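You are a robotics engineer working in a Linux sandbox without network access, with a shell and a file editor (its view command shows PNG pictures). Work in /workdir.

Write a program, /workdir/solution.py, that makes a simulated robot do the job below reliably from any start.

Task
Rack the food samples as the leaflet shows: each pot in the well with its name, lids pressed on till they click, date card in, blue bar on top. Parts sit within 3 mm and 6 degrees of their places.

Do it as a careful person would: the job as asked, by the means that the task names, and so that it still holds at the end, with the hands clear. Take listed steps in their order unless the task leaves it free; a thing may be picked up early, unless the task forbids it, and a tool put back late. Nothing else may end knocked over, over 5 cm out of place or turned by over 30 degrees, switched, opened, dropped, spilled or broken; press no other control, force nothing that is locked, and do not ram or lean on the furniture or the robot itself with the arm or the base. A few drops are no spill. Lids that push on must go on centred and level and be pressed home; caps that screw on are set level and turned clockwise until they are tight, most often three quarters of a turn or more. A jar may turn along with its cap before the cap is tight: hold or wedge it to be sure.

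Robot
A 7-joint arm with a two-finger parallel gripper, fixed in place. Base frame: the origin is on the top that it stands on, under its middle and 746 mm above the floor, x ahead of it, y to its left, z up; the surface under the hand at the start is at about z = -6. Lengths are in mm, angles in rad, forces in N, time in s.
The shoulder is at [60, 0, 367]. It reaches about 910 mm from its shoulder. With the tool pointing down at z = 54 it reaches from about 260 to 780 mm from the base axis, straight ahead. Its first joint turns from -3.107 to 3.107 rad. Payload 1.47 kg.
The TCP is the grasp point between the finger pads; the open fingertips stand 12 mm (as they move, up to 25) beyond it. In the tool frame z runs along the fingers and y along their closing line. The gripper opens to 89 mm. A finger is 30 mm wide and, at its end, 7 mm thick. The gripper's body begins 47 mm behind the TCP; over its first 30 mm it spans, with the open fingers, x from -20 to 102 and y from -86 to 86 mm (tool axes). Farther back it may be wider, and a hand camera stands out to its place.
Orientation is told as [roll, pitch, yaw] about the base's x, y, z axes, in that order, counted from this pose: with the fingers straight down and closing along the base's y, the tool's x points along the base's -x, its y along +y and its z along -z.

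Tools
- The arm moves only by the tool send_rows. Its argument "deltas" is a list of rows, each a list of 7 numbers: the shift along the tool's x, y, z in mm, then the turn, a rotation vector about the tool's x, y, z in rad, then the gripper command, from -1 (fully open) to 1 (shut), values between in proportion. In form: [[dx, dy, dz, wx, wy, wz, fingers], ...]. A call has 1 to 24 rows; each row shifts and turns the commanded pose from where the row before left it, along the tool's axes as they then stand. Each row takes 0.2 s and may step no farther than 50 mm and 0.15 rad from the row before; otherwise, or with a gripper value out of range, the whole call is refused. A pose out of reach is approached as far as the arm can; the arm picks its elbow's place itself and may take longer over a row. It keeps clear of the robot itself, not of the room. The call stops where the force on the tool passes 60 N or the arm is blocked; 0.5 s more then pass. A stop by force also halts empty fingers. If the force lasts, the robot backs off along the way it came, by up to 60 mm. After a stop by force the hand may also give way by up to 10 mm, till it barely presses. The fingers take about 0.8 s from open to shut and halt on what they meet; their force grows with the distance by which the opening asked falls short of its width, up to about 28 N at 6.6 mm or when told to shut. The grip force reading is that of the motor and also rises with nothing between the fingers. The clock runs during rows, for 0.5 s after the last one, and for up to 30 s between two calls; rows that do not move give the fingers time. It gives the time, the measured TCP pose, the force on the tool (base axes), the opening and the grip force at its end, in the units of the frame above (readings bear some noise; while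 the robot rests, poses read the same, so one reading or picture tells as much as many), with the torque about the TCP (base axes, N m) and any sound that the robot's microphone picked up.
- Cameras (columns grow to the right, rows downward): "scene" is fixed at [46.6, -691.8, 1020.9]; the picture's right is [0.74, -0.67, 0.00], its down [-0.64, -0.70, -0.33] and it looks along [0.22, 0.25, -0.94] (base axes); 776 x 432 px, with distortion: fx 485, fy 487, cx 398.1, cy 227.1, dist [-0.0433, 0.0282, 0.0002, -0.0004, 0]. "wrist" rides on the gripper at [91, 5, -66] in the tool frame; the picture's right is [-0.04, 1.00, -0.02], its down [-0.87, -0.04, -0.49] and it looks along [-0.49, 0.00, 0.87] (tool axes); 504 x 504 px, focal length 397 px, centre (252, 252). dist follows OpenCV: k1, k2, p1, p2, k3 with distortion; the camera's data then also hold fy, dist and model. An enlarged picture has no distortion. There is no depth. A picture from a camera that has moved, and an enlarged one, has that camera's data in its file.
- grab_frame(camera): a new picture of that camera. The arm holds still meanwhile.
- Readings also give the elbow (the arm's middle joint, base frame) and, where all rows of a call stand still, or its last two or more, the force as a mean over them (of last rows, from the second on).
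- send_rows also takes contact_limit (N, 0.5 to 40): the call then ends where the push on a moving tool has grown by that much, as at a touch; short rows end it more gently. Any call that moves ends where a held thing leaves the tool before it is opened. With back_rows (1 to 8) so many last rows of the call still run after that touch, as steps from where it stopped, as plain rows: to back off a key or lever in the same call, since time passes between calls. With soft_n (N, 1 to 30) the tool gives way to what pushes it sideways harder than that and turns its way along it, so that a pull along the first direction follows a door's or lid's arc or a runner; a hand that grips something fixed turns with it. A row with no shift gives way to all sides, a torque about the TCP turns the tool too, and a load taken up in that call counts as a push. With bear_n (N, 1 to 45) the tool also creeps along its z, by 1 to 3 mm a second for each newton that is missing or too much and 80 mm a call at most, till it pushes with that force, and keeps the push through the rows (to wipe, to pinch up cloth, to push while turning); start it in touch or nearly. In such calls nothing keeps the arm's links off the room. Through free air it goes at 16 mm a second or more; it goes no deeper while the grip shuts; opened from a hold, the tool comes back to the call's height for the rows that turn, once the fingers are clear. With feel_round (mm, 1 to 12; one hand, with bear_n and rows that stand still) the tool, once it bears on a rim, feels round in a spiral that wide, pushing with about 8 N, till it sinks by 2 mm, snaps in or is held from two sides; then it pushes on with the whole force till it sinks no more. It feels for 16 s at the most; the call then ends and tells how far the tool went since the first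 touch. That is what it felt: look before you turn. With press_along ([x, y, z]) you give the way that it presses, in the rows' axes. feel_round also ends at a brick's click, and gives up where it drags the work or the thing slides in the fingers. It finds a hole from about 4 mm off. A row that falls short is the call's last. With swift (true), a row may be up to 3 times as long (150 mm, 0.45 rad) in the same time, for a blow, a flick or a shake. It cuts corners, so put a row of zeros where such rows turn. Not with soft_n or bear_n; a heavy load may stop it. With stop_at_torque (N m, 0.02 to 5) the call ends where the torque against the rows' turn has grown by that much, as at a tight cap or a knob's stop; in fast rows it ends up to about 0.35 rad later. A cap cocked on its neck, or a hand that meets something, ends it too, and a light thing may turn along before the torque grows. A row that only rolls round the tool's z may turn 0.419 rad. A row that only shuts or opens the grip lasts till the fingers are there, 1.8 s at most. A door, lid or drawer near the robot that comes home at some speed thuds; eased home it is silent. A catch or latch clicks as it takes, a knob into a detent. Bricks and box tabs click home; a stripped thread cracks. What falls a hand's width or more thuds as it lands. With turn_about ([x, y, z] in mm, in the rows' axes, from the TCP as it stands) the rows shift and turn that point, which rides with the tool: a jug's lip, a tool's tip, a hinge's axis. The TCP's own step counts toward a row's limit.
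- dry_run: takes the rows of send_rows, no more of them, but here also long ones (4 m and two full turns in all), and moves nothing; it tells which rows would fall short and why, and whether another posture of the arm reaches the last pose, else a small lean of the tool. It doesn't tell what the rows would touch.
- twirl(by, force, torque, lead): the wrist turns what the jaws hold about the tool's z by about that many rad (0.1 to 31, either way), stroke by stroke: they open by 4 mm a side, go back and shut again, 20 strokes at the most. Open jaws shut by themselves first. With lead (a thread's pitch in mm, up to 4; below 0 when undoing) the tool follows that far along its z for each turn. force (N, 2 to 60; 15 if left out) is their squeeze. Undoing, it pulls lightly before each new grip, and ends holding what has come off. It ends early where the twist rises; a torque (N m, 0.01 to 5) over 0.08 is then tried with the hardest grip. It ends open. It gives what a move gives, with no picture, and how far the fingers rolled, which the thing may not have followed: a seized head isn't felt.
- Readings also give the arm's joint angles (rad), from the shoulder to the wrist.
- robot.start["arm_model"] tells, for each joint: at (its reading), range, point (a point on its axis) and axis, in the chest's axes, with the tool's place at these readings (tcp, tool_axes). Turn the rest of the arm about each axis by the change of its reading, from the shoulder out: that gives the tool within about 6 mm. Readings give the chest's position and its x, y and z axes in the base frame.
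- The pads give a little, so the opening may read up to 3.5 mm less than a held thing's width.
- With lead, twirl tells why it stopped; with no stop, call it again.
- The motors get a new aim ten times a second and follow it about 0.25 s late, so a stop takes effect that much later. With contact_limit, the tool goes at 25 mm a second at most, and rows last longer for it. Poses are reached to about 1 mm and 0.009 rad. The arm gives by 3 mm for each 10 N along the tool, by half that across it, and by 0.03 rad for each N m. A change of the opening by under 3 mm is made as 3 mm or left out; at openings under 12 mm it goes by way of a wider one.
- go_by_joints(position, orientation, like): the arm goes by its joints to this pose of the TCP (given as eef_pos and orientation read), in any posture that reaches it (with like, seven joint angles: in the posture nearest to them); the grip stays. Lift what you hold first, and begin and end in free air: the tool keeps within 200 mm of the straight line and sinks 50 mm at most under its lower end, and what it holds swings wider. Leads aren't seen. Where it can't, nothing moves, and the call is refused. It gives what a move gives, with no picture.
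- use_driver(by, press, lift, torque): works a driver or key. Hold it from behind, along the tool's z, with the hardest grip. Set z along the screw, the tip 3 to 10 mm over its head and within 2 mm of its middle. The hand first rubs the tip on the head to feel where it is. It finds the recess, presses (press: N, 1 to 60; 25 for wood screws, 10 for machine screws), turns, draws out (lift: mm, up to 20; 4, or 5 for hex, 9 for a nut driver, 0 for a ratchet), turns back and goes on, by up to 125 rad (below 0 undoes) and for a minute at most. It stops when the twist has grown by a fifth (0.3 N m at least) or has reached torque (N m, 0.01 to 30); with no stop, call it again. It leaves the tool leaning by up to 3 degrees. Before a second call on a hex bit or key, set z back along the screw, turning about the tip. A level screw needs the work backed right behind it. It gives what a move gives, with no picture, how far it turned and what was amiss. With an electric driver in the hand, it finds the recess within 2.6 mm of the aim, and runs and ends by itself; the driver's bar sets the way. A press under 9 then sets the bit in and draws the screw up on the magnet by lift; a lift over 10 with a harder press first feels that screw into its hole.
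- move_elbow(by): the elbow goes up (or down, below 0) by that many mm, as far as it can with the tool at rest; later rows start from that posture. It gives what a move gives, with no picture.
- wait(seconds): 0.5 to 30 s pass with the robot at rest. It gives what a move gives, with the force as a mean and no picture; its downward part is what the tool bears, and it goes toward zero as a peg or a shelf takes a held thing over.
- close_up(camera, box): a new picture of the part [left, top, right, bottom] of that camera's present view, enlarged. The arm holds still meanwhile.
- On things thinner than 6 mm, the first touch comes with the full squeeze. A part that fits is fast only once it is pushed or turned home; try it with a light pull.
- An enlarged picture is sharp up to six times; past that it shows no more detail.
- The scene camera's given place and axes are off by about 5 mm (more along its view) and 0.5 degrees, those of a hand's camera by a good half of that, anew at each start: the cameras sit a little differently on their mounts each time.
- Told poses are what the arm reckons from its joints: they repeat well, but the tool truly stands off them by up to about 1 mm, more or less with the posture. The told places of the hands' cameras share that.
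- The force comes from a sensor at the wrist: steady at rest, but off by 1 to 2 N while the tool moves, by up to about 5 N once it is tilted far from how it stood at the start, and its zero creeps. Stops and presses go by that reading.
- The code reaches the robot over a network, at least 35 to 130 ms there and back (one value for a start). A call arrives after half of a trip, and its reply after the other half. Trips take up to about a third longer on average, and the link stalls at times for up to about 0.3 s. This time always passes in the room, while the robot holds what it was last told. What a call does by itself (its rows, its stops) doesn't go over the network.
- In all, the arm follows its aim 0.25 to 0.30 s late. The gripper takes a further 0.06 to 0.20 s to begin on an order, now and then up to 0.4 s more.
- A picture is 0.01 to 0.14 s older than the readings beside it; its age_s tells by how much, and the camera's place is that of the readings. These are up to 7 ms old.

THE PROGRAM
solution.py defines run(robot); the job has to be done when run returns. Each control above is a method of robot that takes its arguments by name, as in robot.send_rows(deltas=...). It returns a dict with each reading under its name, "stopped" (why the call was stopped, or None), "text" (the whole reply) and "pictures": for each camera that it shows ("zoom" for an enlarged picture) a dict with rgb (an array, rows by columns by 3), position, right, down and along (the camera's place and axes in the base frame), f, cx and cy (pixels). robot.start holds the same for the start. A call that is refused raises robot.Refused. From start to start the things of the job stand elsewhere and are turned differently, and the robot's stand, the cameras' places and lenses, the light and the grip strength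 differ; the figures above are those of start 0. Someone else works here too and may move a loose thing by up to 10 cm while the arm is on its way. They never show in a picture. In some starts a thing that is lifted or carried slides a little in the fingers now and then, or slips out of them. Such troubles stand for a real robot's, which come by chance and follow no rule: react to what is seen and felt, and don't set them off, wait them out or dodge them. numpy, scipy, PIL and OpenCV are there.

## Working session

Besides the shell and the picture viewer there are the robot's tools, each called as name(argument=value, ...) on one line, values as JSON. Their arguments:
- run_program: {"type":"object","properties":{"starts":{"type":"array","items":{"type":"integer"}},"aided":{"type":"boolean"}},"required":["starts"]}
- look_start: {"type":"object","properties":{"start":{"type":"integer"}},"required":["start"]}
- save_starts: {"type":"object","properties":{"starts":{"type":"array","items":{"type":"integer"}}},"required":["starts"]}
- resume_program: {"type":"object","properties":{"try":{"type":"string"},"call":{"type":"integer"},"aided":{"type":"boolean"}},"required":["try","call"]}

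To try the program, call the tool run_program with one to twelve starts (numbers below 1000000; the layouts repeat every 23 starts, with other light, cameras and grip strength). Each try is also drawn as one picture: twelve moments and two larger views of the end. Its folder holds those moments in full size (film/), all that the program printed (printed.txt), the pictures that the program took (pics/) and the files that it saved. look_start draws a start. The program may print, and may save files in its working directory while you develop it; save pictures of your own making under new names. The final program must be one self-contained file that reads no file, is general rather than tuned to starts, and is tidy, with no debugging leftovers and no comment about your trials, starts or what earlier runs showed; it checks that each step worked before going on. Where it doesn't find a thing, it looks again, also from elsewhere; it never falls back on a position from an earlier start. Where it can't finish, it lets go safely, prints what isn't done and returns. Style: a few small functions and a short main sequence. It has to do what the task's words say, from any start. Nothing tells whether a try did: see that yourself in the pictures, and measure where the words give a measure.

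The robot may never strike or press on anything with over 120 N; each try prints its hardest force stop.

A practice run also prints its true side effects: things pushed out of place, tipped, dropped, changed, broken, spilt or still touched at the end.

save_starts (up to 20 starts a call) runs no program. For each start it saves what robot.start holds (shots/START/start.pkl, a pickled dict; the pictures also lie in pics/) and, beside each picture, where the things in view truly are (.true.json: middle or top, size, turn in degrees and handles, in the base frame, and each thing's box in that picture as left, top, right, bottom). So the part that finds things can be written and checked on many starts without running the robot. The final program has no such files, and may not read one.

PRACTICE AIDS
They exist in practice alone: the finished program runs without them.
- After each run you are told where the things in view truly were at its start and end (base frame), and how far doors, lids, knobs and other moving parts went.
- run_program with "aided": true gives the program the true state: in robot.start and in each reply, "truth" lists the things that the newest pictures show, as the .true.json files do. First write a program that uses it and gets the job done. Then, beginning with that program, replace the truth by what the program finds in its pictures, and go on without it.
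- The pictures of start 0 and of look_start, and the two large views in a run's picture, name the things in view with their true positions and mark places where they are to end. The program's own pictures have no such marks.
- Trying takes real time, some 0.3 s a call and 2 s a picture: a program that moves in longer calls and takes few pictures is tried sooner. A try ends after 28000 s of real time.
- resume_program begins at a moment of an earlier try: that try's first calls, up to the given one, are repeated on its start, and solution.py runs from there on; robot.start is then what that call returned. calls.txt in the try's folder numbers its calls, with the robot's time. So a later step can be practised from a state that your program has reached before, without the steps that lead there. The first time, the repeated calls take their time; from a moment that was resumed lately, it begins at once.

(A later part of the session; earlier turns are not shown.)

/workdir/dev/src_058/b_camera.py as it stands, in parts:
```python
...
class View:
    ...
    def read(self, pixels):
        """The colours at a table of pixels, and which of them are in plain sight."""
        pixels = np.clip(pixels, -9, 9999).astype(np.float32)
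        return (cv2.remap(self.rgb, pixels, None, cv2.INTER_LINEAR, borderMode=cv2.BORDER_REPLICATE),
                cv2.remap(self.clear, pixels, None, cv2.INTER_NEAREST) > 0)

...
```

run_program(starts=[224,225,226,227,228,229,230,231,232,233,234,235])

```text
start 224: the program ran to its end; ended at 634 s after 420 calls; force stops 0; side effects: none; picture: runs/058_start224/film.png
truly, at the start (base frame, mm): sample rack middle [468.0, 57.0, 32.0], turned -34.0 degrees; stew sample pot middle [88.0, 273.0, 17.0], turned -129.0 degrees; rice sample pot middle [196.0, -69.0, 17.0], turned -2.0 degrees; peas sample pot middle [266.0, 36.0, 17.0], turned -57.0 degrees; beetroot sample pot middle [240.0, 228.0, 17.0], turned -84.0 degrees; date card middle [580.0, 200.0, 46.0], turned -49.0 degrees; keeper bar middle [425.0, -83.0, 5.0], turned -34.0 degrees; pot lid middle [681.0, -253.0, -3.0], turned 164.0 degrees; pot lid middle [793.0, -194.0, -3.0], turned -61.0 degrees; pot lid middle [661.0, -53.0, -3.0], turned 119.0 degrees; pot lid middle [741.0, 94.0, -3.0], turned -141.0 degrees; pot lid middle [709.0, -130.0, -3.0], turned 155.0 degrees; card stand middle [582.0, 202.0, 2.0], turned -49.0 degrees; leaflet middle [595.0, 358.0, 116.0], turned -30.0 degrees
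truly, at the end (base frame, mm): sample rack middle [469.0, 57.0, 32.0], turned -34.0 degrees; stew sample pot middle [379.0, 118.0, 27.0], turned 107.0 degrees; rice sample pot middle [423.0, 88.0, 27.0], turned -6.0 degrees; peas sample pot middle [469.0, 59.0, 27.0], turned -90.0 degrees; beetroot sample pot middle [514.0, 28.0, 27.0], turned -163.0 degrees; date card middle [493.0, 94.0, 53.0], turned -34.0 degrees; keeper bar middle [470.0, 58.0, 71.0], turned -34.0 degrees; pot lid middle [379.0, 118.0, 50.0], turned 145.0 degrees; pot lid middle [469.0, 59.0, 50.0], turned -80.0 degrees; pot lid middle [514.0, 28.0, 50.0], turned 101.0 degrees; pot lid middle [559.0, -3.0, 50.0], turned 171.0 degrees; pot lid middle [423.0, 88.0, 50.0], turned 136.0 degrees; card stand middle [582.0, 202.0, 2.0], turned -49.0 degrees; leaflet middle [595.0, 358.0, 116.0], turned -30.0 degrees

start 225: the program ran to its end; ended at 538 s after 360 calls; force stops 0; side effects: none; picture: runs/058_start225/film.png
truly, at the start (base frame, mm): sample rack middle [359.0, 291.0, 45.0], turned -98.0 degrees; stew sample pot middle [159.0, 392.0, 27.0], turned -52.0 degrees; rice sample pot middle [223.0, 503.0, 27.0], turned 63.0 degrees; peas sample pot middle [390.0, 725.0, 27.0], turned 124.0 degrees; beetroot sample pot middle [540.0, 485.0, 27.0], turned -12.0 degrees; custard sample pot middle [429.0, 562.0, 27.0], turned 179.0 degrees; date card middle [443.0, 100.0, 60.0], turned -110.0 degrees; keeper bar middle [241.0, 212.0, 14.0], turned -101.0 degrees; pot lid middle [159.0, 6.0, 5.0], turned -97.0 degrees; pot lid middle [324.0, -93.0, 5.0], turned -140.0 degrees; pot lid middle [474.0, 282.0, 5.0], turned 39.0 degrees; pot lid middle [338.0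, 62.0, 5.0], turned -152.0 degrees; pot lid middle [128.0, 325.0, 5.0], turned -130.0 degrees; card stand middle [446.0, 99.0, 11.0], turned -110.0 degrees; leaflet middle [661.0, 285.0, 138.0], turned -101.0 degrees
truly, at the end (base frame, mm): sample rack middle [359.0, 291.0, 45.0], turned -98.0 degrees; rice sample pot middle [370.0, 352.0, 39.0], turned 70.0 degrees; date card middle [408.0, 284.0, 68.0], turned -98.0 degrees; keeper bar middle [361.0, 291.0, 88.0], turned -97.0 degrees; pot lid middle [346.0, 169.0, 64.0], turned 16.0 degrees; pot lid middle [377.0, 413.0, 64.0], turned -43.0 degrees; pot lid middle [353.0, 230.0, 64.0], turned 106.0 degrees; pot lid middle [362.0, 291.0, 64.0], turned 20.0 degrees; pot lid middle [370.0, 352.0, 64.0], turned -123.0 degrees; card stand middle [446.0, 99.0, 11.0], turned -110.0 degrees; leaflet middle [661.0, 285.0, 138.0], turned -101.0 degrees

start 226: the program ran to its end; ended at 782 s after 506 calls; force stops 0; side effects: none; picture: runs/058_start226/film.png
truly, at the start (base frame, mm): sample rack middle [400.0, -133.0, 39.0], turned -47.0 degrees; stew sample pot middle [272.0, 211.0, 21.0], turned 149.0 degrees; rice sample pot middle [192.0, -309.0, 21.0], turned -8.0 degrees; peas sample pot middle [167.0, -197.0, 21.0], turned -99.0 degrees; beetroot sample pot middle [494.0, -19.0, 21.0], turned -52.0 degrees; custard sample pot middle [199.0, 31.0, 21.0], turned 47.0 degrees; date card middle [570.0, -151.0, 54.0], turned -32.0 degrees; keeper bar middle [323.0, -249.0, 8.0], turned -43.0 degrees; pot lid middle [682.0, -421.0, -1.0], turned 138.0 degrees; pot lid middle [263.0, -429.0, -1.0], turned -115.0 degrees; pot lid middle [742.0, -285.0, -1.0], turned -139.0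 degrees; pot lid middle [370.0, -436.0, -1.0], turned -108.0 degrees; pot lid middle [592.0, -329.0, -1.0], turned 158.0 degrees; leaflet middle [656.0, 18.0, 133.0], turned -49.0 degrees; card stand middle [572.0, -149.0, 4.0], turned -32.0 degrees
truly, at the end (base frame, mm): sample rack middle [400.0, -133.0, 39.0], turned -47.0 degrees; stew sample pot middle [316.0, -41.0, 33.0], turned 54.0 degrees; rice sample pot middle [360.0, -87.0, 33.0], turned 6.0 degrees; peas sample pot middle [402.0, -132.0, 33.0], turned -86.0 degrees; beetroot sample pot middle [444.0, -176.0, 33.0], turned 5.0 degrees; custard sample pot middle [486.0, -223.0, 33.0], turned -15.0 degrees; date card middle [436.0, -99.0, 62.0], turned -47.0 degrees; keeper bar middle [401.0, -131.0, 82.0], turned -47.0 degrees; pot lid middle [360.0, -87.0, 58.0], turned 109.0 degrees; pot lid middle [486.0, -223.0, 58.0], turned -102.0 degrees; pot lid middle [444.0, -176.0, 58.0], turned -153.0 degrees; pot lid middle [402.0, -132.0, 58.0], turned -95.0 degrees; pot lid middle [316.0, -41.0, 58.0], turned 145.0 degrees; leaflet middle [656.0, 18.0, 133.0], turned -49.0 degrees; card stand middle [572.0, -149.0, 4.0], turned -32.0 degrees

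start 227: the program ran to its end; ended at 714 s after 466 calls; force stops 0; side effects: none; picture: runs/058_start227/film.png
truly, at the start (base frame, mm): sample rack middle [440.0, -38.0, 44.0], turned -48.0 degrees; stew sample pot middle [178.0, 163.0, 27.0], turned 178.0 degrees; rice sample pot middle [192.0, 66.0, 27.0], turned -108.0 degrees; peas sample pot middle [262.0, 282.0, 27.0], turned -81.0 degrees; beetroot sample pot middle [313.0, 160.0, 27.0], turned -123.0 degrees; date card middle [614.0, -65.0, 60.0], turned -51.0 degrees; keeper bar middle [314.0, -136.0, 13.0], turned 144.0 degrees; pot lid middle [472.0, -330.0, 4.0], turned -164.0 degrees; pot lid middle [806.0, -164.0, 4.0], turned 50.0 degrees; pot lid middle [418.0, -409.0, 4.0], turned -118.0 degrees; pot lid middle [657.0, -353.0, 4.0], turned -152.0 degrees; pot lid middle [683.0, -241.0, 4.0], turned -27.0 degrees; card stand middle [616.0, -63.0, 10.0], turned -51.0 degrees; leaflet middle [683.0, 151.0, 138.0], turned -52.0 degrees
truly, at the end (base frame, mm): sample rack middle [440.0, -38.0, 44.0], turned -48.0 degrees; stew sample pot middle [358.0, 55.0, 39.0], turned 160.0 degrees; rice sample pot middle [400.0, 9.0, 39.0], turned -171.0 degrees; peas sample pot middle [442.0, -35.0, 39.0], turned 171.0 degrees; beetroot sample pot middle [481.0, -82.0, 39.0], turned 129.0 degrees; custard sample pot middle [523.0, -127.0, 39.0], turned 45.0 degrees; date card middle [477.0, -3.0, 67.0], turned -48.0 degrees; keeper bar middle [441.0, -37.0, 88.0], turned 132.0 degrees; pot lid middle [481.0, -82.0, 64.0], turned -167.0 degrees; pot lid middle [358.0, 55.0, 64.0], turned 30.0 degrees; pot lid middle [400.0, 9.0, 64.0], turned -107.0 degrees; pot lid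 middle [442.0, -35.0, 64.0], turned -170.0 degrees; pot lid middle [523.0, -127.0, 64.0], turned -60.0 degrees; card stand middle [616.0, -63.0, 10.0], turned -51.0 degrees; leaflet middle [683.0, 151.0, 138.0], turned -52.0 degrees

start 228: the program ran to its end; ended at 544 s after 367 calls; force stops 0; side effects: none; picture: runs/058_start228/film.png
truly, at the start (base frame, mm): sample rack middle [141.0, -383.0, 41.0], turned -95.0 degrees; stew sample pot middle [304.0, -363.0, 25.0], turned 144.0 degrees; rice sample pot middle [-32.0, -338.0, 25.0], turned -26.0 degrees; peas sample pot middle [257.0, -64.0, 25.0], turned -39.0 degrees; beetroot sample pot middle [153.0, 24.0, 25.0], turned 83.0 degrees; custard sample pot middle [306.0, -244.0, 25.0], turned 88.0 degrees; date card middle [282.0, -516.0, 55.0], turned -116.0 degrees; keeper bar middle [38.0, -354.0, 13.0], turned -92.0 degrees; pot lid middle [-90.0, -530.0, 5.0], turned 101.0 degrees; pot lid middle [154.0, -624.0, 5.0], turned 57.0 degrees; pot lid middle [-47.0, -687.0, 5.0], turned 87.0 degrees; pot lid middle [126.0, -710.0, 5.0], turned -144.0 degrees; pot lid middle [52.0, -596.0, 5.0], turned -63.0 degrees; leaflet middle [458.0, -261.0, 125.0], turned -88.0 degrees; card stand middle [284.0, -517.0, 10.0], turned -116.0 degrees
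truly, at the end (base frame, mm): sample rack middle [141.0, -383.0, 41.0], turned -95.0 degrees; date card middle [182.0, -386.0, 61.0], turned -95.0 degrees; keeper bar middle [142.0, -384.0, 80.0], turned -95.0 degrees; pot lid middle [143.0, -384.0, 59.0], turned 111.0 degrees; pot lid middle [137.0, -440.0, 59.0], turned 37.0 degrees; pot lid middle [148.0, -330.0, 59.0], turned 97.0 degrees; pot lid middle [153.0, -274.0, 59.0], turned 61.0 degrees; pot lid middle [134.0, -493.0, 59.0], turned -68.0 degrees; card stand middle [284.0, -517.0, 10.0], turned -116.0 degrees; leaflet middle [458.0, -261.0, 125.0], turned -88.0 degrees

start 229: the program ran to its end; ended at 745 s after 462 calls; force stops 0; side effects: none; picture: runs/058_start229/film.png
truly, at the start (base frame, mm): sample rack middle [558.0, -162.0, 38.0], turned -180.0 degrees; stew sample pot middle [828.0, 4.0, 20.0], turned -167.0 degrees; rice sample pot middle [609.0, -269.0, 20.0], turned 152.0 degrees; peas sample pot middle [721.0, 76.0, 20.0], turned -11.0 degrees; beetroot sample pot middle [830.0, -143.0, 20.0], turned -114.0 degrees; custard sample pot middle [848.0, -306.0, 20.0], turned 135.0 degrees; date card middle [443.0, -298.0, 53.0], turned -170.0 degrees; keeper bar middle [493.0, -24.0, 7.0], turned -164.0 degrees; pot lid middle [413.0, 56.0, -2.0], turned -111.0 degrees; pot lid middle [237.0, -387.0, -2.0], turned -95.0 degrees; pot lid middle [276.0, 52.0, -2.0], turned -32.0 degrees; pot lid middle [266.0, -142.0, -2.0], turned 6.0 degrees; pot lid middle [196.0, -147.0, -2.0], turned 166.0 degrees
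truly, at the end (base frame, mm): sample rack middle [558.0, -162.0, 38.0], turned -180.0 degrees; stew sample pot middle [680.0, -163.0, 32.0], turned -167.0 degrees; rice sample pot middle [619.0, -164.0, 32.0], turned 78.0 degrees; peas sample pot middle [557.0, -164.0, 32.0], turned -11.0 degrees; beetroot sample pot middle [496.0, -164.0, 32.0], turned -162.0 degrees; custard sample pot middle [435.0, -164.0, 32.0], turned -59.0 degrees; date card middle [557.0, -211.0, 61.0], turned 180.0 degrees; keeper bar middle [558.0, -164.0, 81.0], turned -180.0 degrees; pot lid middle [680.0, -163.0, 57.0], turned -128.0 degrees; pot lid middle [557.0, -164.0, 57.0], turned -37.0 degrees; pot lid middle [496.0, -164.0, 57.0], turned -15.0 degrees; pot lid middle [619.0, -164.0, 57.0], turned -53.0 degrees; pot lid middle [435.0, -164.0, 57.0], turned -178.0 degrees; leaflet middle [557.0, -422.0, 132.0], turned -169.0 degrees; card stand middle [443.0, -296.0, 3.0], turned -170.0 degrees

start 230: the program ran to its end; ended at 690 s after 458 calls; force stops 0; side effects: none; picture: runs/058_start230/film.png
truly, at the start (base frame, mm): sample rack middle [253.0, -333.0, 40.0], turned -79.0 degrees; stew sample pot middle [359.0, -131.0, 23.0], turned 37.0 degrees; rice sample pot middle [192.0, -103.0, 23.0], turned -99.0 degrees; peas sample pot middle [352.0, -231.0, 23.0], turned -46.0 degrees; beetroot sample pot middle [26.0, -331.0, 23.0], turned -102.0 degrees; custard sample pot middle [426.0, 1.0, 23.0], turned 34.0 degrees; date card middle [412.0, -461.0, 55.0], turned -103.0 degrees; keeper bar middle [115.0, -350.0, 10.0], turned -77.0 degrees; pot lid middle [46.0, -435.0, 1.0], turned -53.0 degrees; pot lid middle [331.0, -614.0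, 1.0], turned -14.0 degrees; pot lid middle [126.0, -572.0, 1.0], turned -23.0 degrees; pot lid middle [434.0, -730.0, 1.0], turned -56.0 degrees; pot lid middle [111.0, -724.0, 1.0], turned 114.0 degrees
truly, at the end (base frame, mm): sample rack middle [253.0, -333.0, 40.0], turned -79.0 degrees; stew sample pot middle [231.0, -215.0, 34.0], turned -12.0 degrees; peas sample pot middle [255.0, -332.0, 34.0], turned -81.0 degrees; beetroot sample pot middle [266.0, -391.0, 34.0], turned -93.0 degrees; date card middle [300.0, -324.0, 62.0], turned -79.0 degrees; keeper bar middle [255.0, -333.0, 82.0], turned -79.0 degrees; pot lid middle [255.0, -332.0, 59.0], turned -42.0 degrees; pot lid middle [266.0, -391.0, 59.0], turned -33.0 degrees; pot lid middle [277.0, -449.0, 59.0], turned -12.0 degrees; pot lid middle [231.0, -215.0, 59.0], turned -60.0 degrees; pot lid middle [242.0, -274.0, 59.0], turned 125.0 degrees; card stand middle [409.0, -460.0, 6.0], turned -103.0 degrees; leaflet middle [560.0, -321.0, 131.0], turned -86.0 degrees

start 231: the program ran to its end; ended at 571 s after 387 calls; force stops 0; side effects: none; picture: runs/058_start231/film.png
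truly, at the start (base frame, mm): sample rack middle [294.0, 355.0, 36.0], turned 6.0 degrees; stew sample pot middle [236.0, 512.0, 19.0], turned 119.0 degrees; rice sample pot middle [-163.0, 350.0, 19.0], turned 47.0 degrees; peas sample pot middle [66.0, 283.0, 19.0], turned -46.0 degrees; beetroot sample pot middle [310.0, 115.0, 19.0], turned 87.0 degrees; custard sample pot middle [-25.0, 351.0, 19.0], turned 128.0 degrees; date card middle [343.0, 503.0, 51.0], turned 32.0 degrees; keeper bar middle [266.0, 237.0, 7.0], turned -2.0 degrees; pot lid middle [405.0, 115.0, -2.0], turned -101.0 degrees; pot lid middle [508.0, 412.0, -2.0], turned 46.0 degrees; pot lid middle [570.0, 283.0, -2.0], turned -96.0 degrees; pot lid middle [539.0, 515.0, -2.0], turned 88.0 degrees; pot lid middle [662.0, 390.0, -2.0], turned -147.0 degrees
truly, at the end (base frame, mm): sample rack middle [294.0, 355.0, 36.0], turned 6.0 degrees; beetroot sample pot middle [351.0, 364.0, 31.0], turned 63.0 degrees; date card middle [288.0, 402.0, 58.0], turned 6.0 degrees; keeper bar middle [294.0, 357.0, 77.0], turned 6.0 degrees; pot lid middle [294.0, 356.0, 55.0], turned -110.0 degrees; pot lid middle [351.0, 364.0, 55.0], turned 37.0 degrees; pot lid middle [236.0, 350.0, 55.0], turned -120.0 degrees; pot lid middle [409.0, 369.0, 55.0], turned 49.0 degrees; pot lid middle [178.0, 345.0, 55.0], turned -171.0 degrees; card stand middle [342.0, 505.0, 3.0], turned 32.0 degrees; leaflet middle [140.0, 641.0, 125.0], turned 11.0 degrees

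start 232: the program ran to its end; ended at 696 s after 473 calls; force stops 0; side effects: none; picture: runs/058_start232/film.png
truly, at the start (base frame, mm): sample rack middle [202.0, -401.0, 40.0], turned -92.0 degrees; stew sample pot middle [75.0, -154.0, 23.0], turned -6.0 degrees; rice sample pot middle [345.0, -162.0, 23.0], turned 45.0 degrees; peas sample pot middle [315.0, -300.0, 23.0], turned -69.0 degrees; beetroot sample pot middle [108.0, -248.0, 23.0], turned -74.0 degrees; custard sample pot middle [201.0, -103.0, 23.0], turned -81.0 degrees; date card middle [321.0, -550.0, 55.0], turned -94.0 degrees; keeper bar middle [11.0, -497.0, 10.0], turned -106.0 degrees; pot lid middle [280.0, -643.0, 1.0], turned -123.0 degrees; pot lid middle [147.0, -764.0, 1.0], turned 53.0 degrees; pot lid middle [54.0, -625.0, 1.0], turned 96.0 degrees; pot lid middle [346.0, -720.0, 1.0], turned -61.0 degrees; pot lid middle [343.0, -391.0, 1.0], turned 61.0 degrees; leaflet middle [501.0, -297.0, 131.0], turned -98.0 degrees; card stand middle [319.0, -550.0, 6.0], turned -94.0 degrees
truly, at the end (base frame, mm): sample rack middle [202.0, -401.0, 40.0], turned -92.0 degrees; stew sample pot middle [210.0, -282.0, 34.0], turned -68.0 degrees; rice sample pot middle [207.0, -341.0, 34.0], turned 18.0 degrees; peas sample pot middle [203.0, -402.0, 34.0], turned -117.0 degrees; beetroot sample pot middle [202.0, -460.0, 34.0], turned -92.0 degrees; custard sample pot middle [200.0, -522.0, 34.0], turned -168.0 degrees; date card middle [249.0, -402.0, 62.0], turned -92.0 degrees; keeper bar middle [203.0, -401.0, 82.0], turned -92.0 degrees; pot lid middle [202.0, -460.0, 59.0], turned -130.0 degrees; pot lid middle [207.0, -341.0, 59.0], turned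 45.0 degrees; pot lid middle [210.0, -282.0, 59.0], turned 49.0 degrees; pot lid middle [200.0, -522.0, 59.0], turned 42.0 degrees; pot lid middle [203.0, -402.0, 59.0], turned 149.0 degrees; card stand middle [319.0, -550.0, 6.0], turned -94.0 degrees; leaflet middle [501.0, -297.0, 131.0], turned -98.0 degrees

start 233: the program ran to its end; ended at 584 s after 400 calls; force stops 0; side effects: none; picture: runs/058_start233/film.png
truly, at the start (base frame, mm): sample rack middle [456.0, -108.0, 39.0], turned -46.0 degrees; stew sample pot middle [447.0, 88.0, 22.0], turned -95.0 degrees; rice sample pot middle [260.0, 178.0, 22.0], turned 22.0 degrees; peas sample pot middle [223.0, -158.0, 22.0], turned 110.0 degrees; beetroot sample pot middle [329.0, 150.0, 22.0], turned 142.0 degrees; custard sample pot middle [236.0, -22.0, 22.0], turned -62.0 degrees; date card middle [621.0, -94.0, 53.0], turned -40.0 degrees; keeper bar middle [396.0, -187.0, 9.0], turned -45.0 degrees; pot lid middle [311.0, -211.0, 0.0], turned 97.0 degrees; pot lid middle [341.0, -335.0, 0.0], turned 78.0 degrees; pot lid middle [515.0, -366.0, 0.0], turned -150.0 degrees; pot lid middle [681.0, -372.0, 0.0], turned 87.0 degrees; pot lid middle [604.0, -424.0, 0.0], turned -155.0 degrees; leaflet middle [647.0, 106.0, 129.0], turned -46.0 degrees; card stand middle [623.0, -92.0, 5.0], turned -40.0 degrees
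truly, at the end (base frame, mm): sample rack middle [456.0, -108.0, 39.0], turned -46.0 degrees; rice sample pot middle [418.0, -64.0, 33.0], turned -39.0 degrees; date card middle [491.0, -74.0, 61.0], turned -46.0 degrees; keeper bar middle [458.0, -107.0, 81.0], turned -46.0 degrees; pot lid middle [541.0, -193.0, 58.0], turned 36.0 degrees; pot lid middle [418.0, -64.0, 58.0], turned 77.0 degrees; pot lid middle [458.0, -106.0, 58.0], turned -136.0 degrees; pot lid middle [377.0, -21.0, 58.0], turned 71.0 degrees; pot lid middle [499.0, -150.0, 58.0], turned -156.0 degrees; card stand middle [623.0, -92.0, 5.0], turned -40.0 degrees; leaflet middle [647.0, 106.0, 129.0], turned -46.0 degrees

start 234: the program ran to its end; ended at 573 s after 384 calls; force stops 0; side effects: none; picture: runs/058_start234/film.png
truly, at the start (base frame, mm): sample rack middle [327.0, -359.0, 43.0], turned -87.0 degrees; stew sample pot middle [229.0, -58.0, 27.0], turned -132.0 degrees; rice sample pot middle [151.0, -342.0, 27.0], turned -62.0 degrees; peas sample pot middle [401.0, -66.0, 27.0], turned 85.0 degrees; beetroot sample pot middle [475.0, -236.0, 27.0], turned 18.0 degrees; custard sample pot middle [532.0, -44.0, 27.0], turned 148.0 degrees; date card middle [470.0, -372.0, 58.0], turned -81.0 degrees; keeper bar middle [91.0, -404.0, 14.0], turned -93.0 degrees; pot lid middle [452.0, -504.0, 6.0], turned 72.0 degrees; pot lid middle [390.0, -692.0, 6.0], turned -29.0 degrees; pot lid middle [216.0, -705.0, 6.0], turned 169.0 degrees; pot lid middle [207.0, -631.0, 6.0], turned -100.0 degrees; pot lid middle [432.0, -572.0, 6.0], turned -106.0 degrees; card stand middle [473.0, -372.0, 11.0], turned -81.0 degrees; leaflet middle [621.0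, -324.0, 131.0], turned -90.0 degrees
truly, at the end (base frame, mm): sample rack middle [327.0, -359.0, 43.0], turned -87.0 degrees; stew sample pot middle [323.0, -243.0, 38.0], turned 80.0 degrees; rice sample pot middle [326.0, -302.0, 38.0], turned -73.0 degrees; peas sample pot middle [329.0, -358.0, 38.0], turned 15.0 degrees; beetroot sample pot middle [333.0, -417.0, 38.0], turned -9.0 degrees; custard sample pot middle [334.0, -475.0, 38.0], turned 1.0 degrees; date card middle [374.0, -356.0, 65.0], turned -87.0 degrees; keeper bar middle [328.0, -358.0, 84.0], turned -87.0 degrees; pot lid middle [329.0, -358.0, 62.0], turned 30.0 degrees; pot lid middle [334.0, -475.0, 62.0], turned -56.0 degrees; pot lid middle [333.0, -417.0, 62.0], turned 157.0 degrees; pot lid middle [326.0, -302.0, 62.0], turned -112.0 degrees; pot lid middle [323.0, -243.0, 62.0], turned -103.0 degrees; card stand middle [473.0, -372.0, 11.0], turned -81.0 degrees; leaflet middle [621.0, -324.0, 131.0], turned -90.0 degrees

start 235: the program ran to its end; ended at 721 s after 440 calls; force stops 0; side effects: none; picture: runs/058_start235/film.png
truly, at the start (base frame, mm): sample rack middle [401.0, 309.0, 45.0], turned 0.0 degrees; stew sample pot middle [76.0, 441.0, 28.0], turned 107.0 degrees; rice sample pot middle [262.0, 126.0, 28.0], turned -66.0 degrees; peas sample pot middle [7.0, 400.0, 28.0], turned -22.0 degrees; beetroot sample pot middle [156.0, 400.0, 28.0], turned 92.0 degrees; custard sample pot middle [68.0, 256.0, 28.0], turned -39.0 degrees; date card middle [467.0, 441.0, 61.0], turned 4.0 degrees; keeper bar middle [419.0, 207.0, 14.0], turned 2.0 degrees; pot lid middle [656.0, 277.0, 5.0], turned 21.0 degrees; pot lid middle [793.0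, 384.0, 5.0], turned 36.0 degrees; pot lid middle [660.0, 412.0, 5.0], turned -68.0 degrees; pot lid middle [395.0, 58.0, 5.0], turned -109.0 degrees; pot lid middle [673.0, 71.0, 5.0], turned -150.0 degrees
truly, at the end (base frame, mm): sample rack middle [401.0, 309.0, 45.0], turned 0.0 degrees; rice sample pot middle [339.0, 311.0, 40.0], turned -97.0 degrees; peas sample pot middle [400.0, 311.0, 40.0], turned -127.0 degrees; beetroot sample pot middle [463.0, 311.0, 40.0], turned 1.0 degrees; custard sample pot middle [525.0, 311.0, 40.0], turned -130.0 degrees; date card middle [400.0, 360.0, 69.0], turned 0.0 degrees; keeper bar middle [401.0, 312.0, 90.0], turned 0.0 degrees; pot lid middle [339.0, 311.0, 65.0], turned -10.0 degrees; pot lid middle [400.0, 311.0, 65.0], turned 50.0 degrees; pot lid middle [277.0, 311.0, 65.0], turned -98.0 degrees; pot lid middle [525.0, 311.0, 65.0], turned -124.0 degrees; pot lid middle [463.0, 311.0, 65.0], turned -150.0 degrees; card stand middle [468.0, 438.0, 10.0], turned 4.0 degrees; leaflet middle [332.0, 612.0, 141.0], turned 4.0 degrees
```

```bash
cd /workdir/runs; for d in 058_*; do echo "$d: printed=[$(cat $d/printed.txt | tr '\n' ' ' | cut -c1-200)]"; done; ls 058_start226 058_start226/film; head -5 058_start226/calls.txt | cut -c1-220; for d in 058_*; do echo $d $(grep -ci 'thud' $d/calls.txt) $(grep -ci 'left the\|leaves\|slip' $d/calls.txt) $(grep -c close_up $d/calls.txt) $(grep -ci 'snap\|click' $d/calls.txt); done
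```

```text
058_start224: printed=[]
058_start225: printed=[]
058_start226: printed=[]
058_start227: printed=[]
058_start228: printed=[]
058_start229: printed=[]
058_start230: printed=[]
058_start231: printed=[]
058_start232: printed=[]
058_start233: printed=[]
058_start234: printed=[]
058_start235: printed=[]
058_start226:
calls.txt
film
film.png
pics
printed.txt
solution.py

058_start226/film:
00_0s.png
01_29s.png
02_87s.png
03_122s.png
04_151s.png
05_191s.png
06_265s.png
07_328s.png
08_410s.png
09_507s.png
10_700s.png
11_782s.png
1 1.0 s send_rows
2 4.8 s go_by_joints
3 5.6 s send_rows
4 5.6 s grab_frame
5 7.0 s go_by_joints
058_start224 0 0 0 0
058_start225 0 0 0 0
058_start226 0 0 4 0
058_start227 0 0 0 0
058_start228 0 0 0 0
058_start229 0 0 0 0
058_start230 0 0 0 0
058_start231 0 0 0 0
058_start232 0 0 4 0
058_start233 0 0 0 0
058_start234 0 0 0 0
058_start235 0 0 0 0
```

View /workdir/runs/058_start226/film.png

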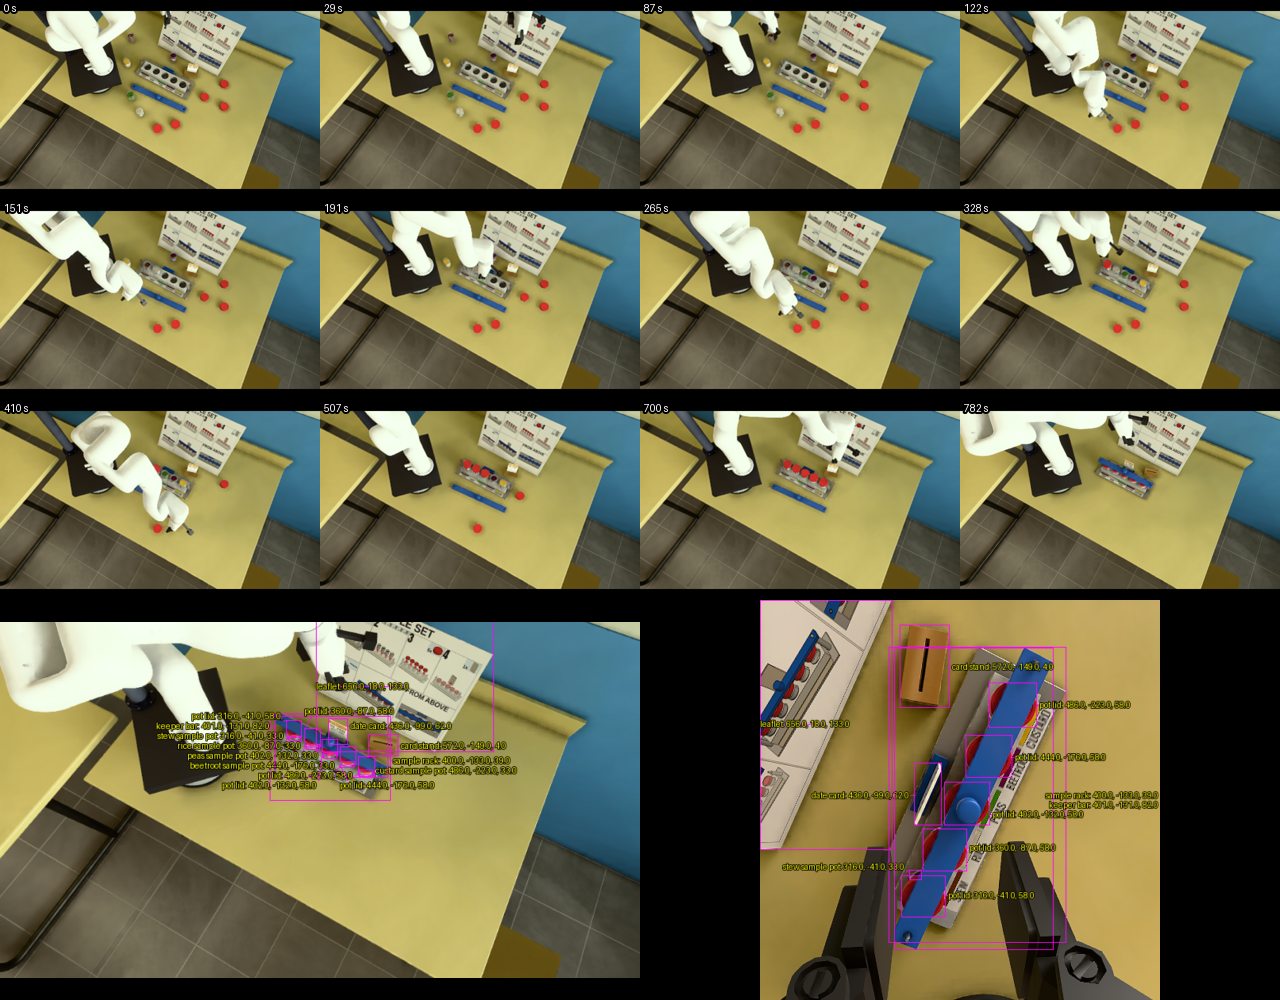

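```bash
cd /workdir/runs; python3 - <<'E'
import glob,cv2,numpy as np
T=[]
for d in sorted(glob.glob('058_*')):
    f=sorted(glob.glob(d+'/pics/*wrist*.png'))[-1]; im=cv2.resize(cv2.imread(f),(420,420),interpolation=cv2.INTER_AREA)
    cv2.putText(im,d[-3:],(5,22),0,0.8,(0,0,255),2); T.append(im)
cv2.imwrite('/tmp/ends058.png',np.vstack([np.hstack(T[i:i+4]) for i in (0,4,8)]))
T=[]
for d in ('058_start226','058_start232'):
    F=sorted(glob.glob(d+'/pics/*.png')); Z=[i for i,f in enumerate(F) if 'zoom' in f]; print(d,len(F),Z)
    row=[]
    for i in (Z[0]-10,Z[0]-9,Z[0]-8,Z[0],Z[-1]+1,Z[-1]+2):
        im=cv2.resize(cv2.imread(F[i]),(300,300),interpolation=cv2.INTER_AREA); cv2.putText(im,d[-3:]+' '+F[i].split('/')[-1][:3],(5,22),0,0.7,(0,0,255),2); row.append(im)
    T.append(np.hstack(row))
cv2.imwrite('/tmp/lost058.png',np.vstack(T))
for d in sorted(glob.glob('058_*')):
    L=open(d+'/calls.txt').read().split('\n'); print(d, 'pics',sum('grab' in l for l in L),'joints',sum('joints' in l for l in L), [l for l in L if len(l.split())>4][:0])
E
```

```text
058_start226 105 [69, 71, 73, 75]
058_start232 98 [32, 34, 36, 38]
058_start224 pics 79 joints 19 []
058_start225 pics 76 joints 15 []
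058_start226 pics 99 joints 37 []
058_start227 pics 90 joints 31 []
058_start228 pics 75 joints 18 []
058_start229 pics 83 joints 19 []
058_start230 pics 84 joints 21 []
058_start231 pics 76 joints 21 []
058_start232 pics 92 joints 31 []
058_start233 pics 77 joints 18 []
058_start234 pics 75 joints 18 []
058_start235 pics 81 joints 21 []
```

View /tmp/ends058.png

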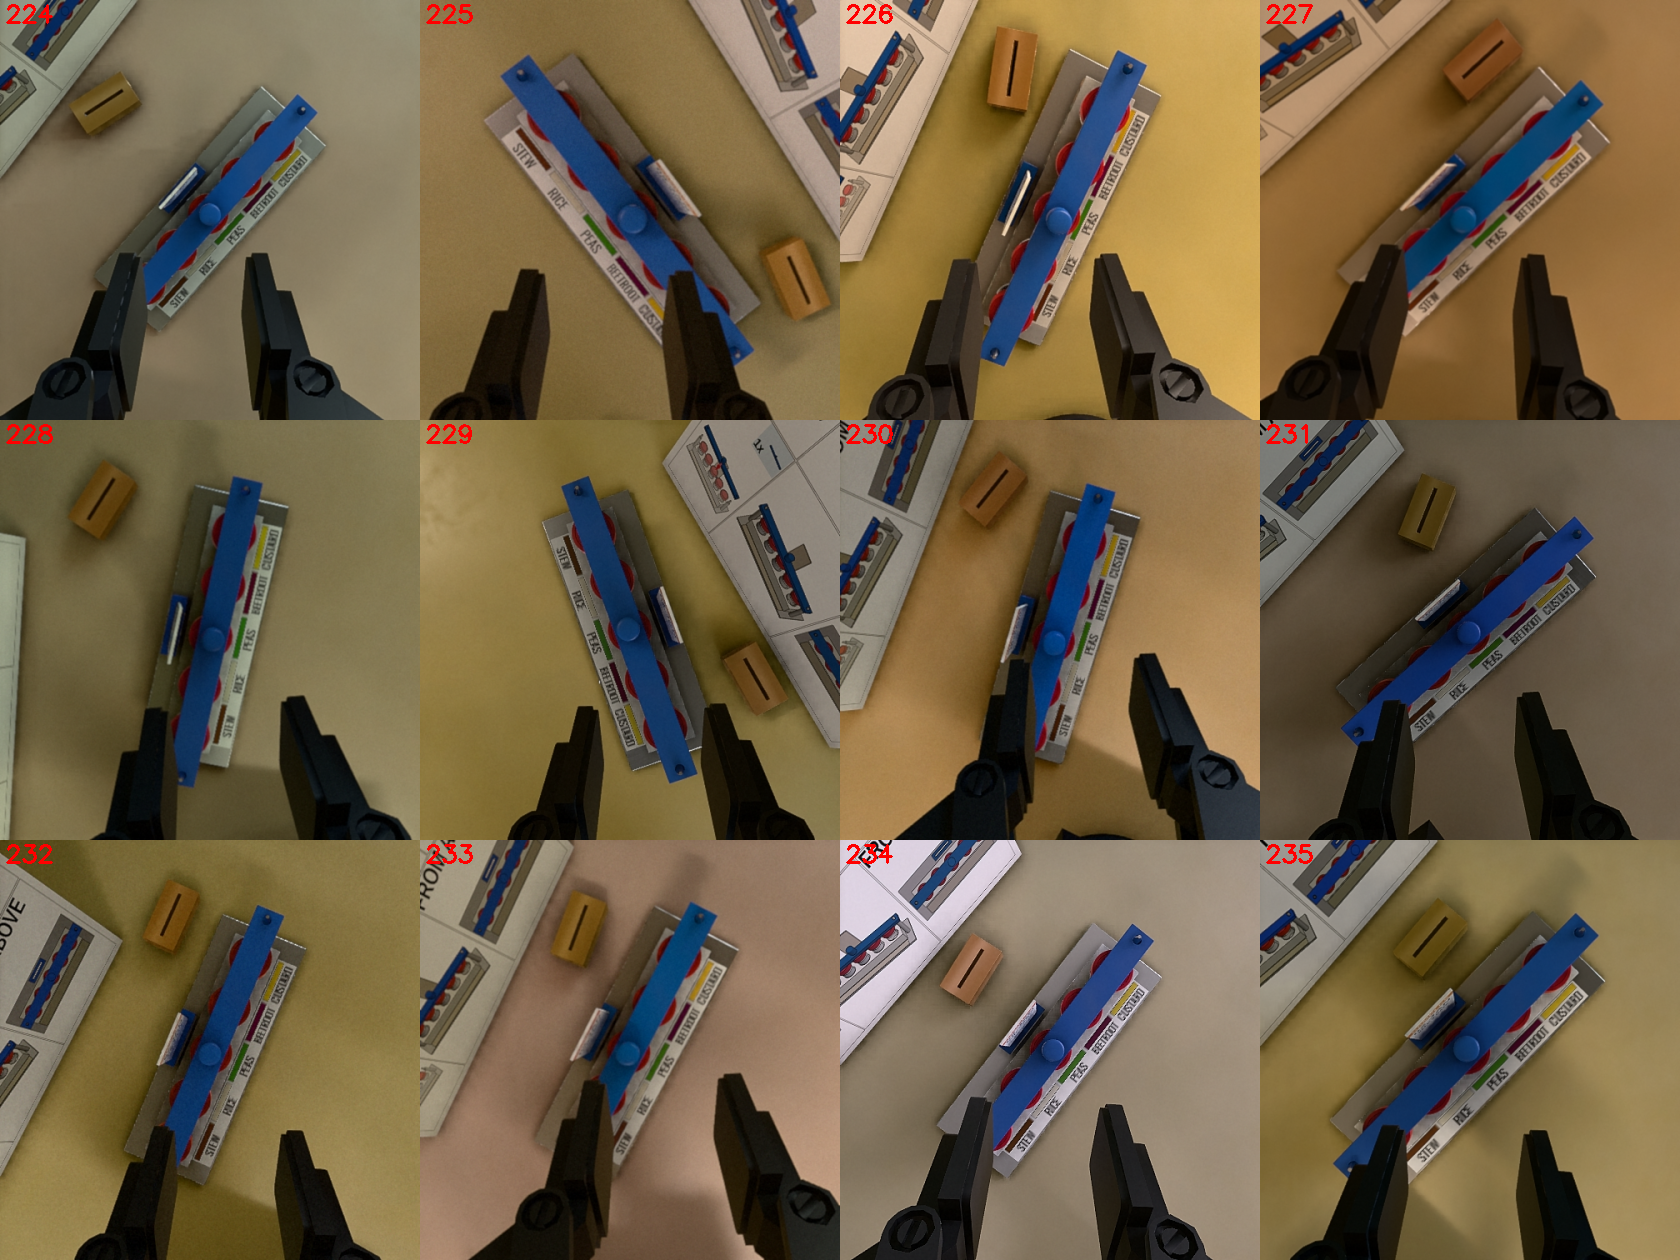

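View /tmp/lost058.png

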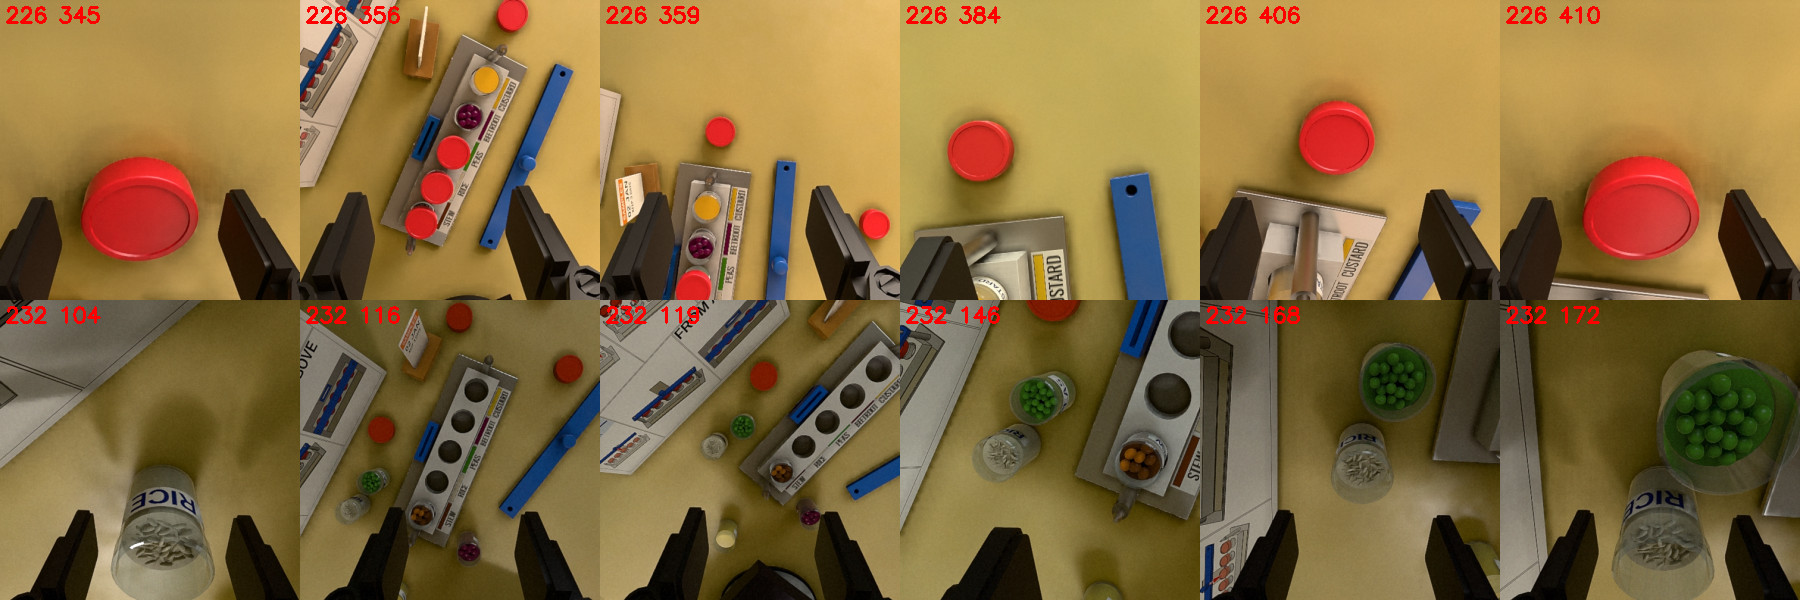

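```bash
cd /workdir/runs; python3 - <<'E'
import glob,cv2,numpy as np
def seq(d):
    L=[l.split() for l in open(d+'/calls.txt') if l.strip()]
    return ''.join({'grab_frame':'p','go_by_joints':'J','close_up':'Z'}.get(l[3],'') for l in L)
for d in sorted(glob.glob('058_*')): print(d[-3:],seq(d))
T=[]
for n in (224,225,228,230,231,233,235):
    d=f'058_start{n}'; F=sorted(glob.glob(d+'/pics/*wrist*.png'))
    def red(f):
        im=cv2.imread(f).astype(int)[250:480,130:380]; return ((im[...,2]>2.2*im[...,1])&(im[...,2]>2.2*im[...,0])&(im[...,2]>70)).mean()
    i=next(i for i in range(30,len(F)) if red(F[i])>0.3)
    im=cv2.resize(cv2.imread(F[i-2]),(330,330),interpolation=cv2.INTER_AREA); im2=cv2.resize(cv2.imread(F[i+1]),(330,330),interpolation=cv2.INTER_AREA)
    G=[cv2.resize(cv2.imread(F[k]),(165,165),interpolation=cv2.INTER_AREA) for k in (i-18,i-14,i-10,i-6,i-2)]
    r=np.hstack([cv2.resize(cv2.imread(F[k]),(230,230),interpolation=cv2.INTER_AREA) for k in (i-18,i-14,i-10,i-6,i-2)]); cv2.putText(r,str(n),(5,22),0,0.7,(0,0,255),2); T.append(r)
cv2.imwrite('/tmp/order058.png',np.vstack(T))
E
```

```text
224 JpJpJpJpJpJpJpJpJpJpJpJpJpJpppppJpJpppppppppppppppppppppppppppppppppppppppppppppppJpJpppppppppppJp
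225 JpJpJppJpJpJpJpJpJpJpJpJpJpJppppppppppppppppppppppppppppppppppppppppppppppppppJpppppppppppp
226 JpJpJpJpJpJpJpJpJpJpJpJpJpJppppppppppJpppppppppppppppppppppppppppppppppppJpJpJpJpJpJpJpJpJpZJpZJpZJpZJppppppppppJpJpJpJpJpJpJpJpppppppppppJp
227 JpJpJpJpJpJpJpJpJpJpJpJpJpJpJpJpJpJpJpJpJpJpJpJpJpJppppppppppppppppJpppppppppppppppppppppppppJppppppppppJpJppppppppppppJp
228 JpJpJpJpJpJpJpJpJpJpJpJpJpJpppppppppppppppppppppppppppppppppppJpppppppppppppppJpJppppppppppJp
229 JpJpJpJpJpJpJpJpJpJpJpJpJpJppppppppppppppppJppppppJpppppppppppppppppppppppppppppppppppJpJpppppppppppJp
230 JpJpJpJpJpJpJppJpJpJpJpJpJpppppppppppppppppppppppppppppppppppppppppppppppppppJppJpJpJpJpJpJppppppppppppJp
231 JpJpJpJpJpJpJpJpJpJpJppJpJpJpJpJppppppJpppppppppppppppppppppJppppppppppppppppppppJpJpppppppppppJp
232 JpJpJpJpJpJpJpJpJpJpJpJpJpJppppppppJpJpJpJpJpJpJpJpJpZJpZJpZJpZJppppppppppppppppppppppppppppppppppppppppppJpppppJpJppppppppppJp
233 JpJpJpJpJpJpJpJpJpJpJpJpJpJppppppppppppppppppppppppppppppppppppJpppppppppppppppJpJpppppppppppJp
234 JpJpJpJpJpJpJpJpJpJpJpJpJpJppppppppppppppppppppppppppppppppJpppppppppppppppppJpJpppppppppppJp
235 JpJpJpJpJpJpJpJpJpJpJpJpJpJpJppppppppppppppppJpJpJpppppppppppppppppppppppppppppppppppppJpJppppppppppJp
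```

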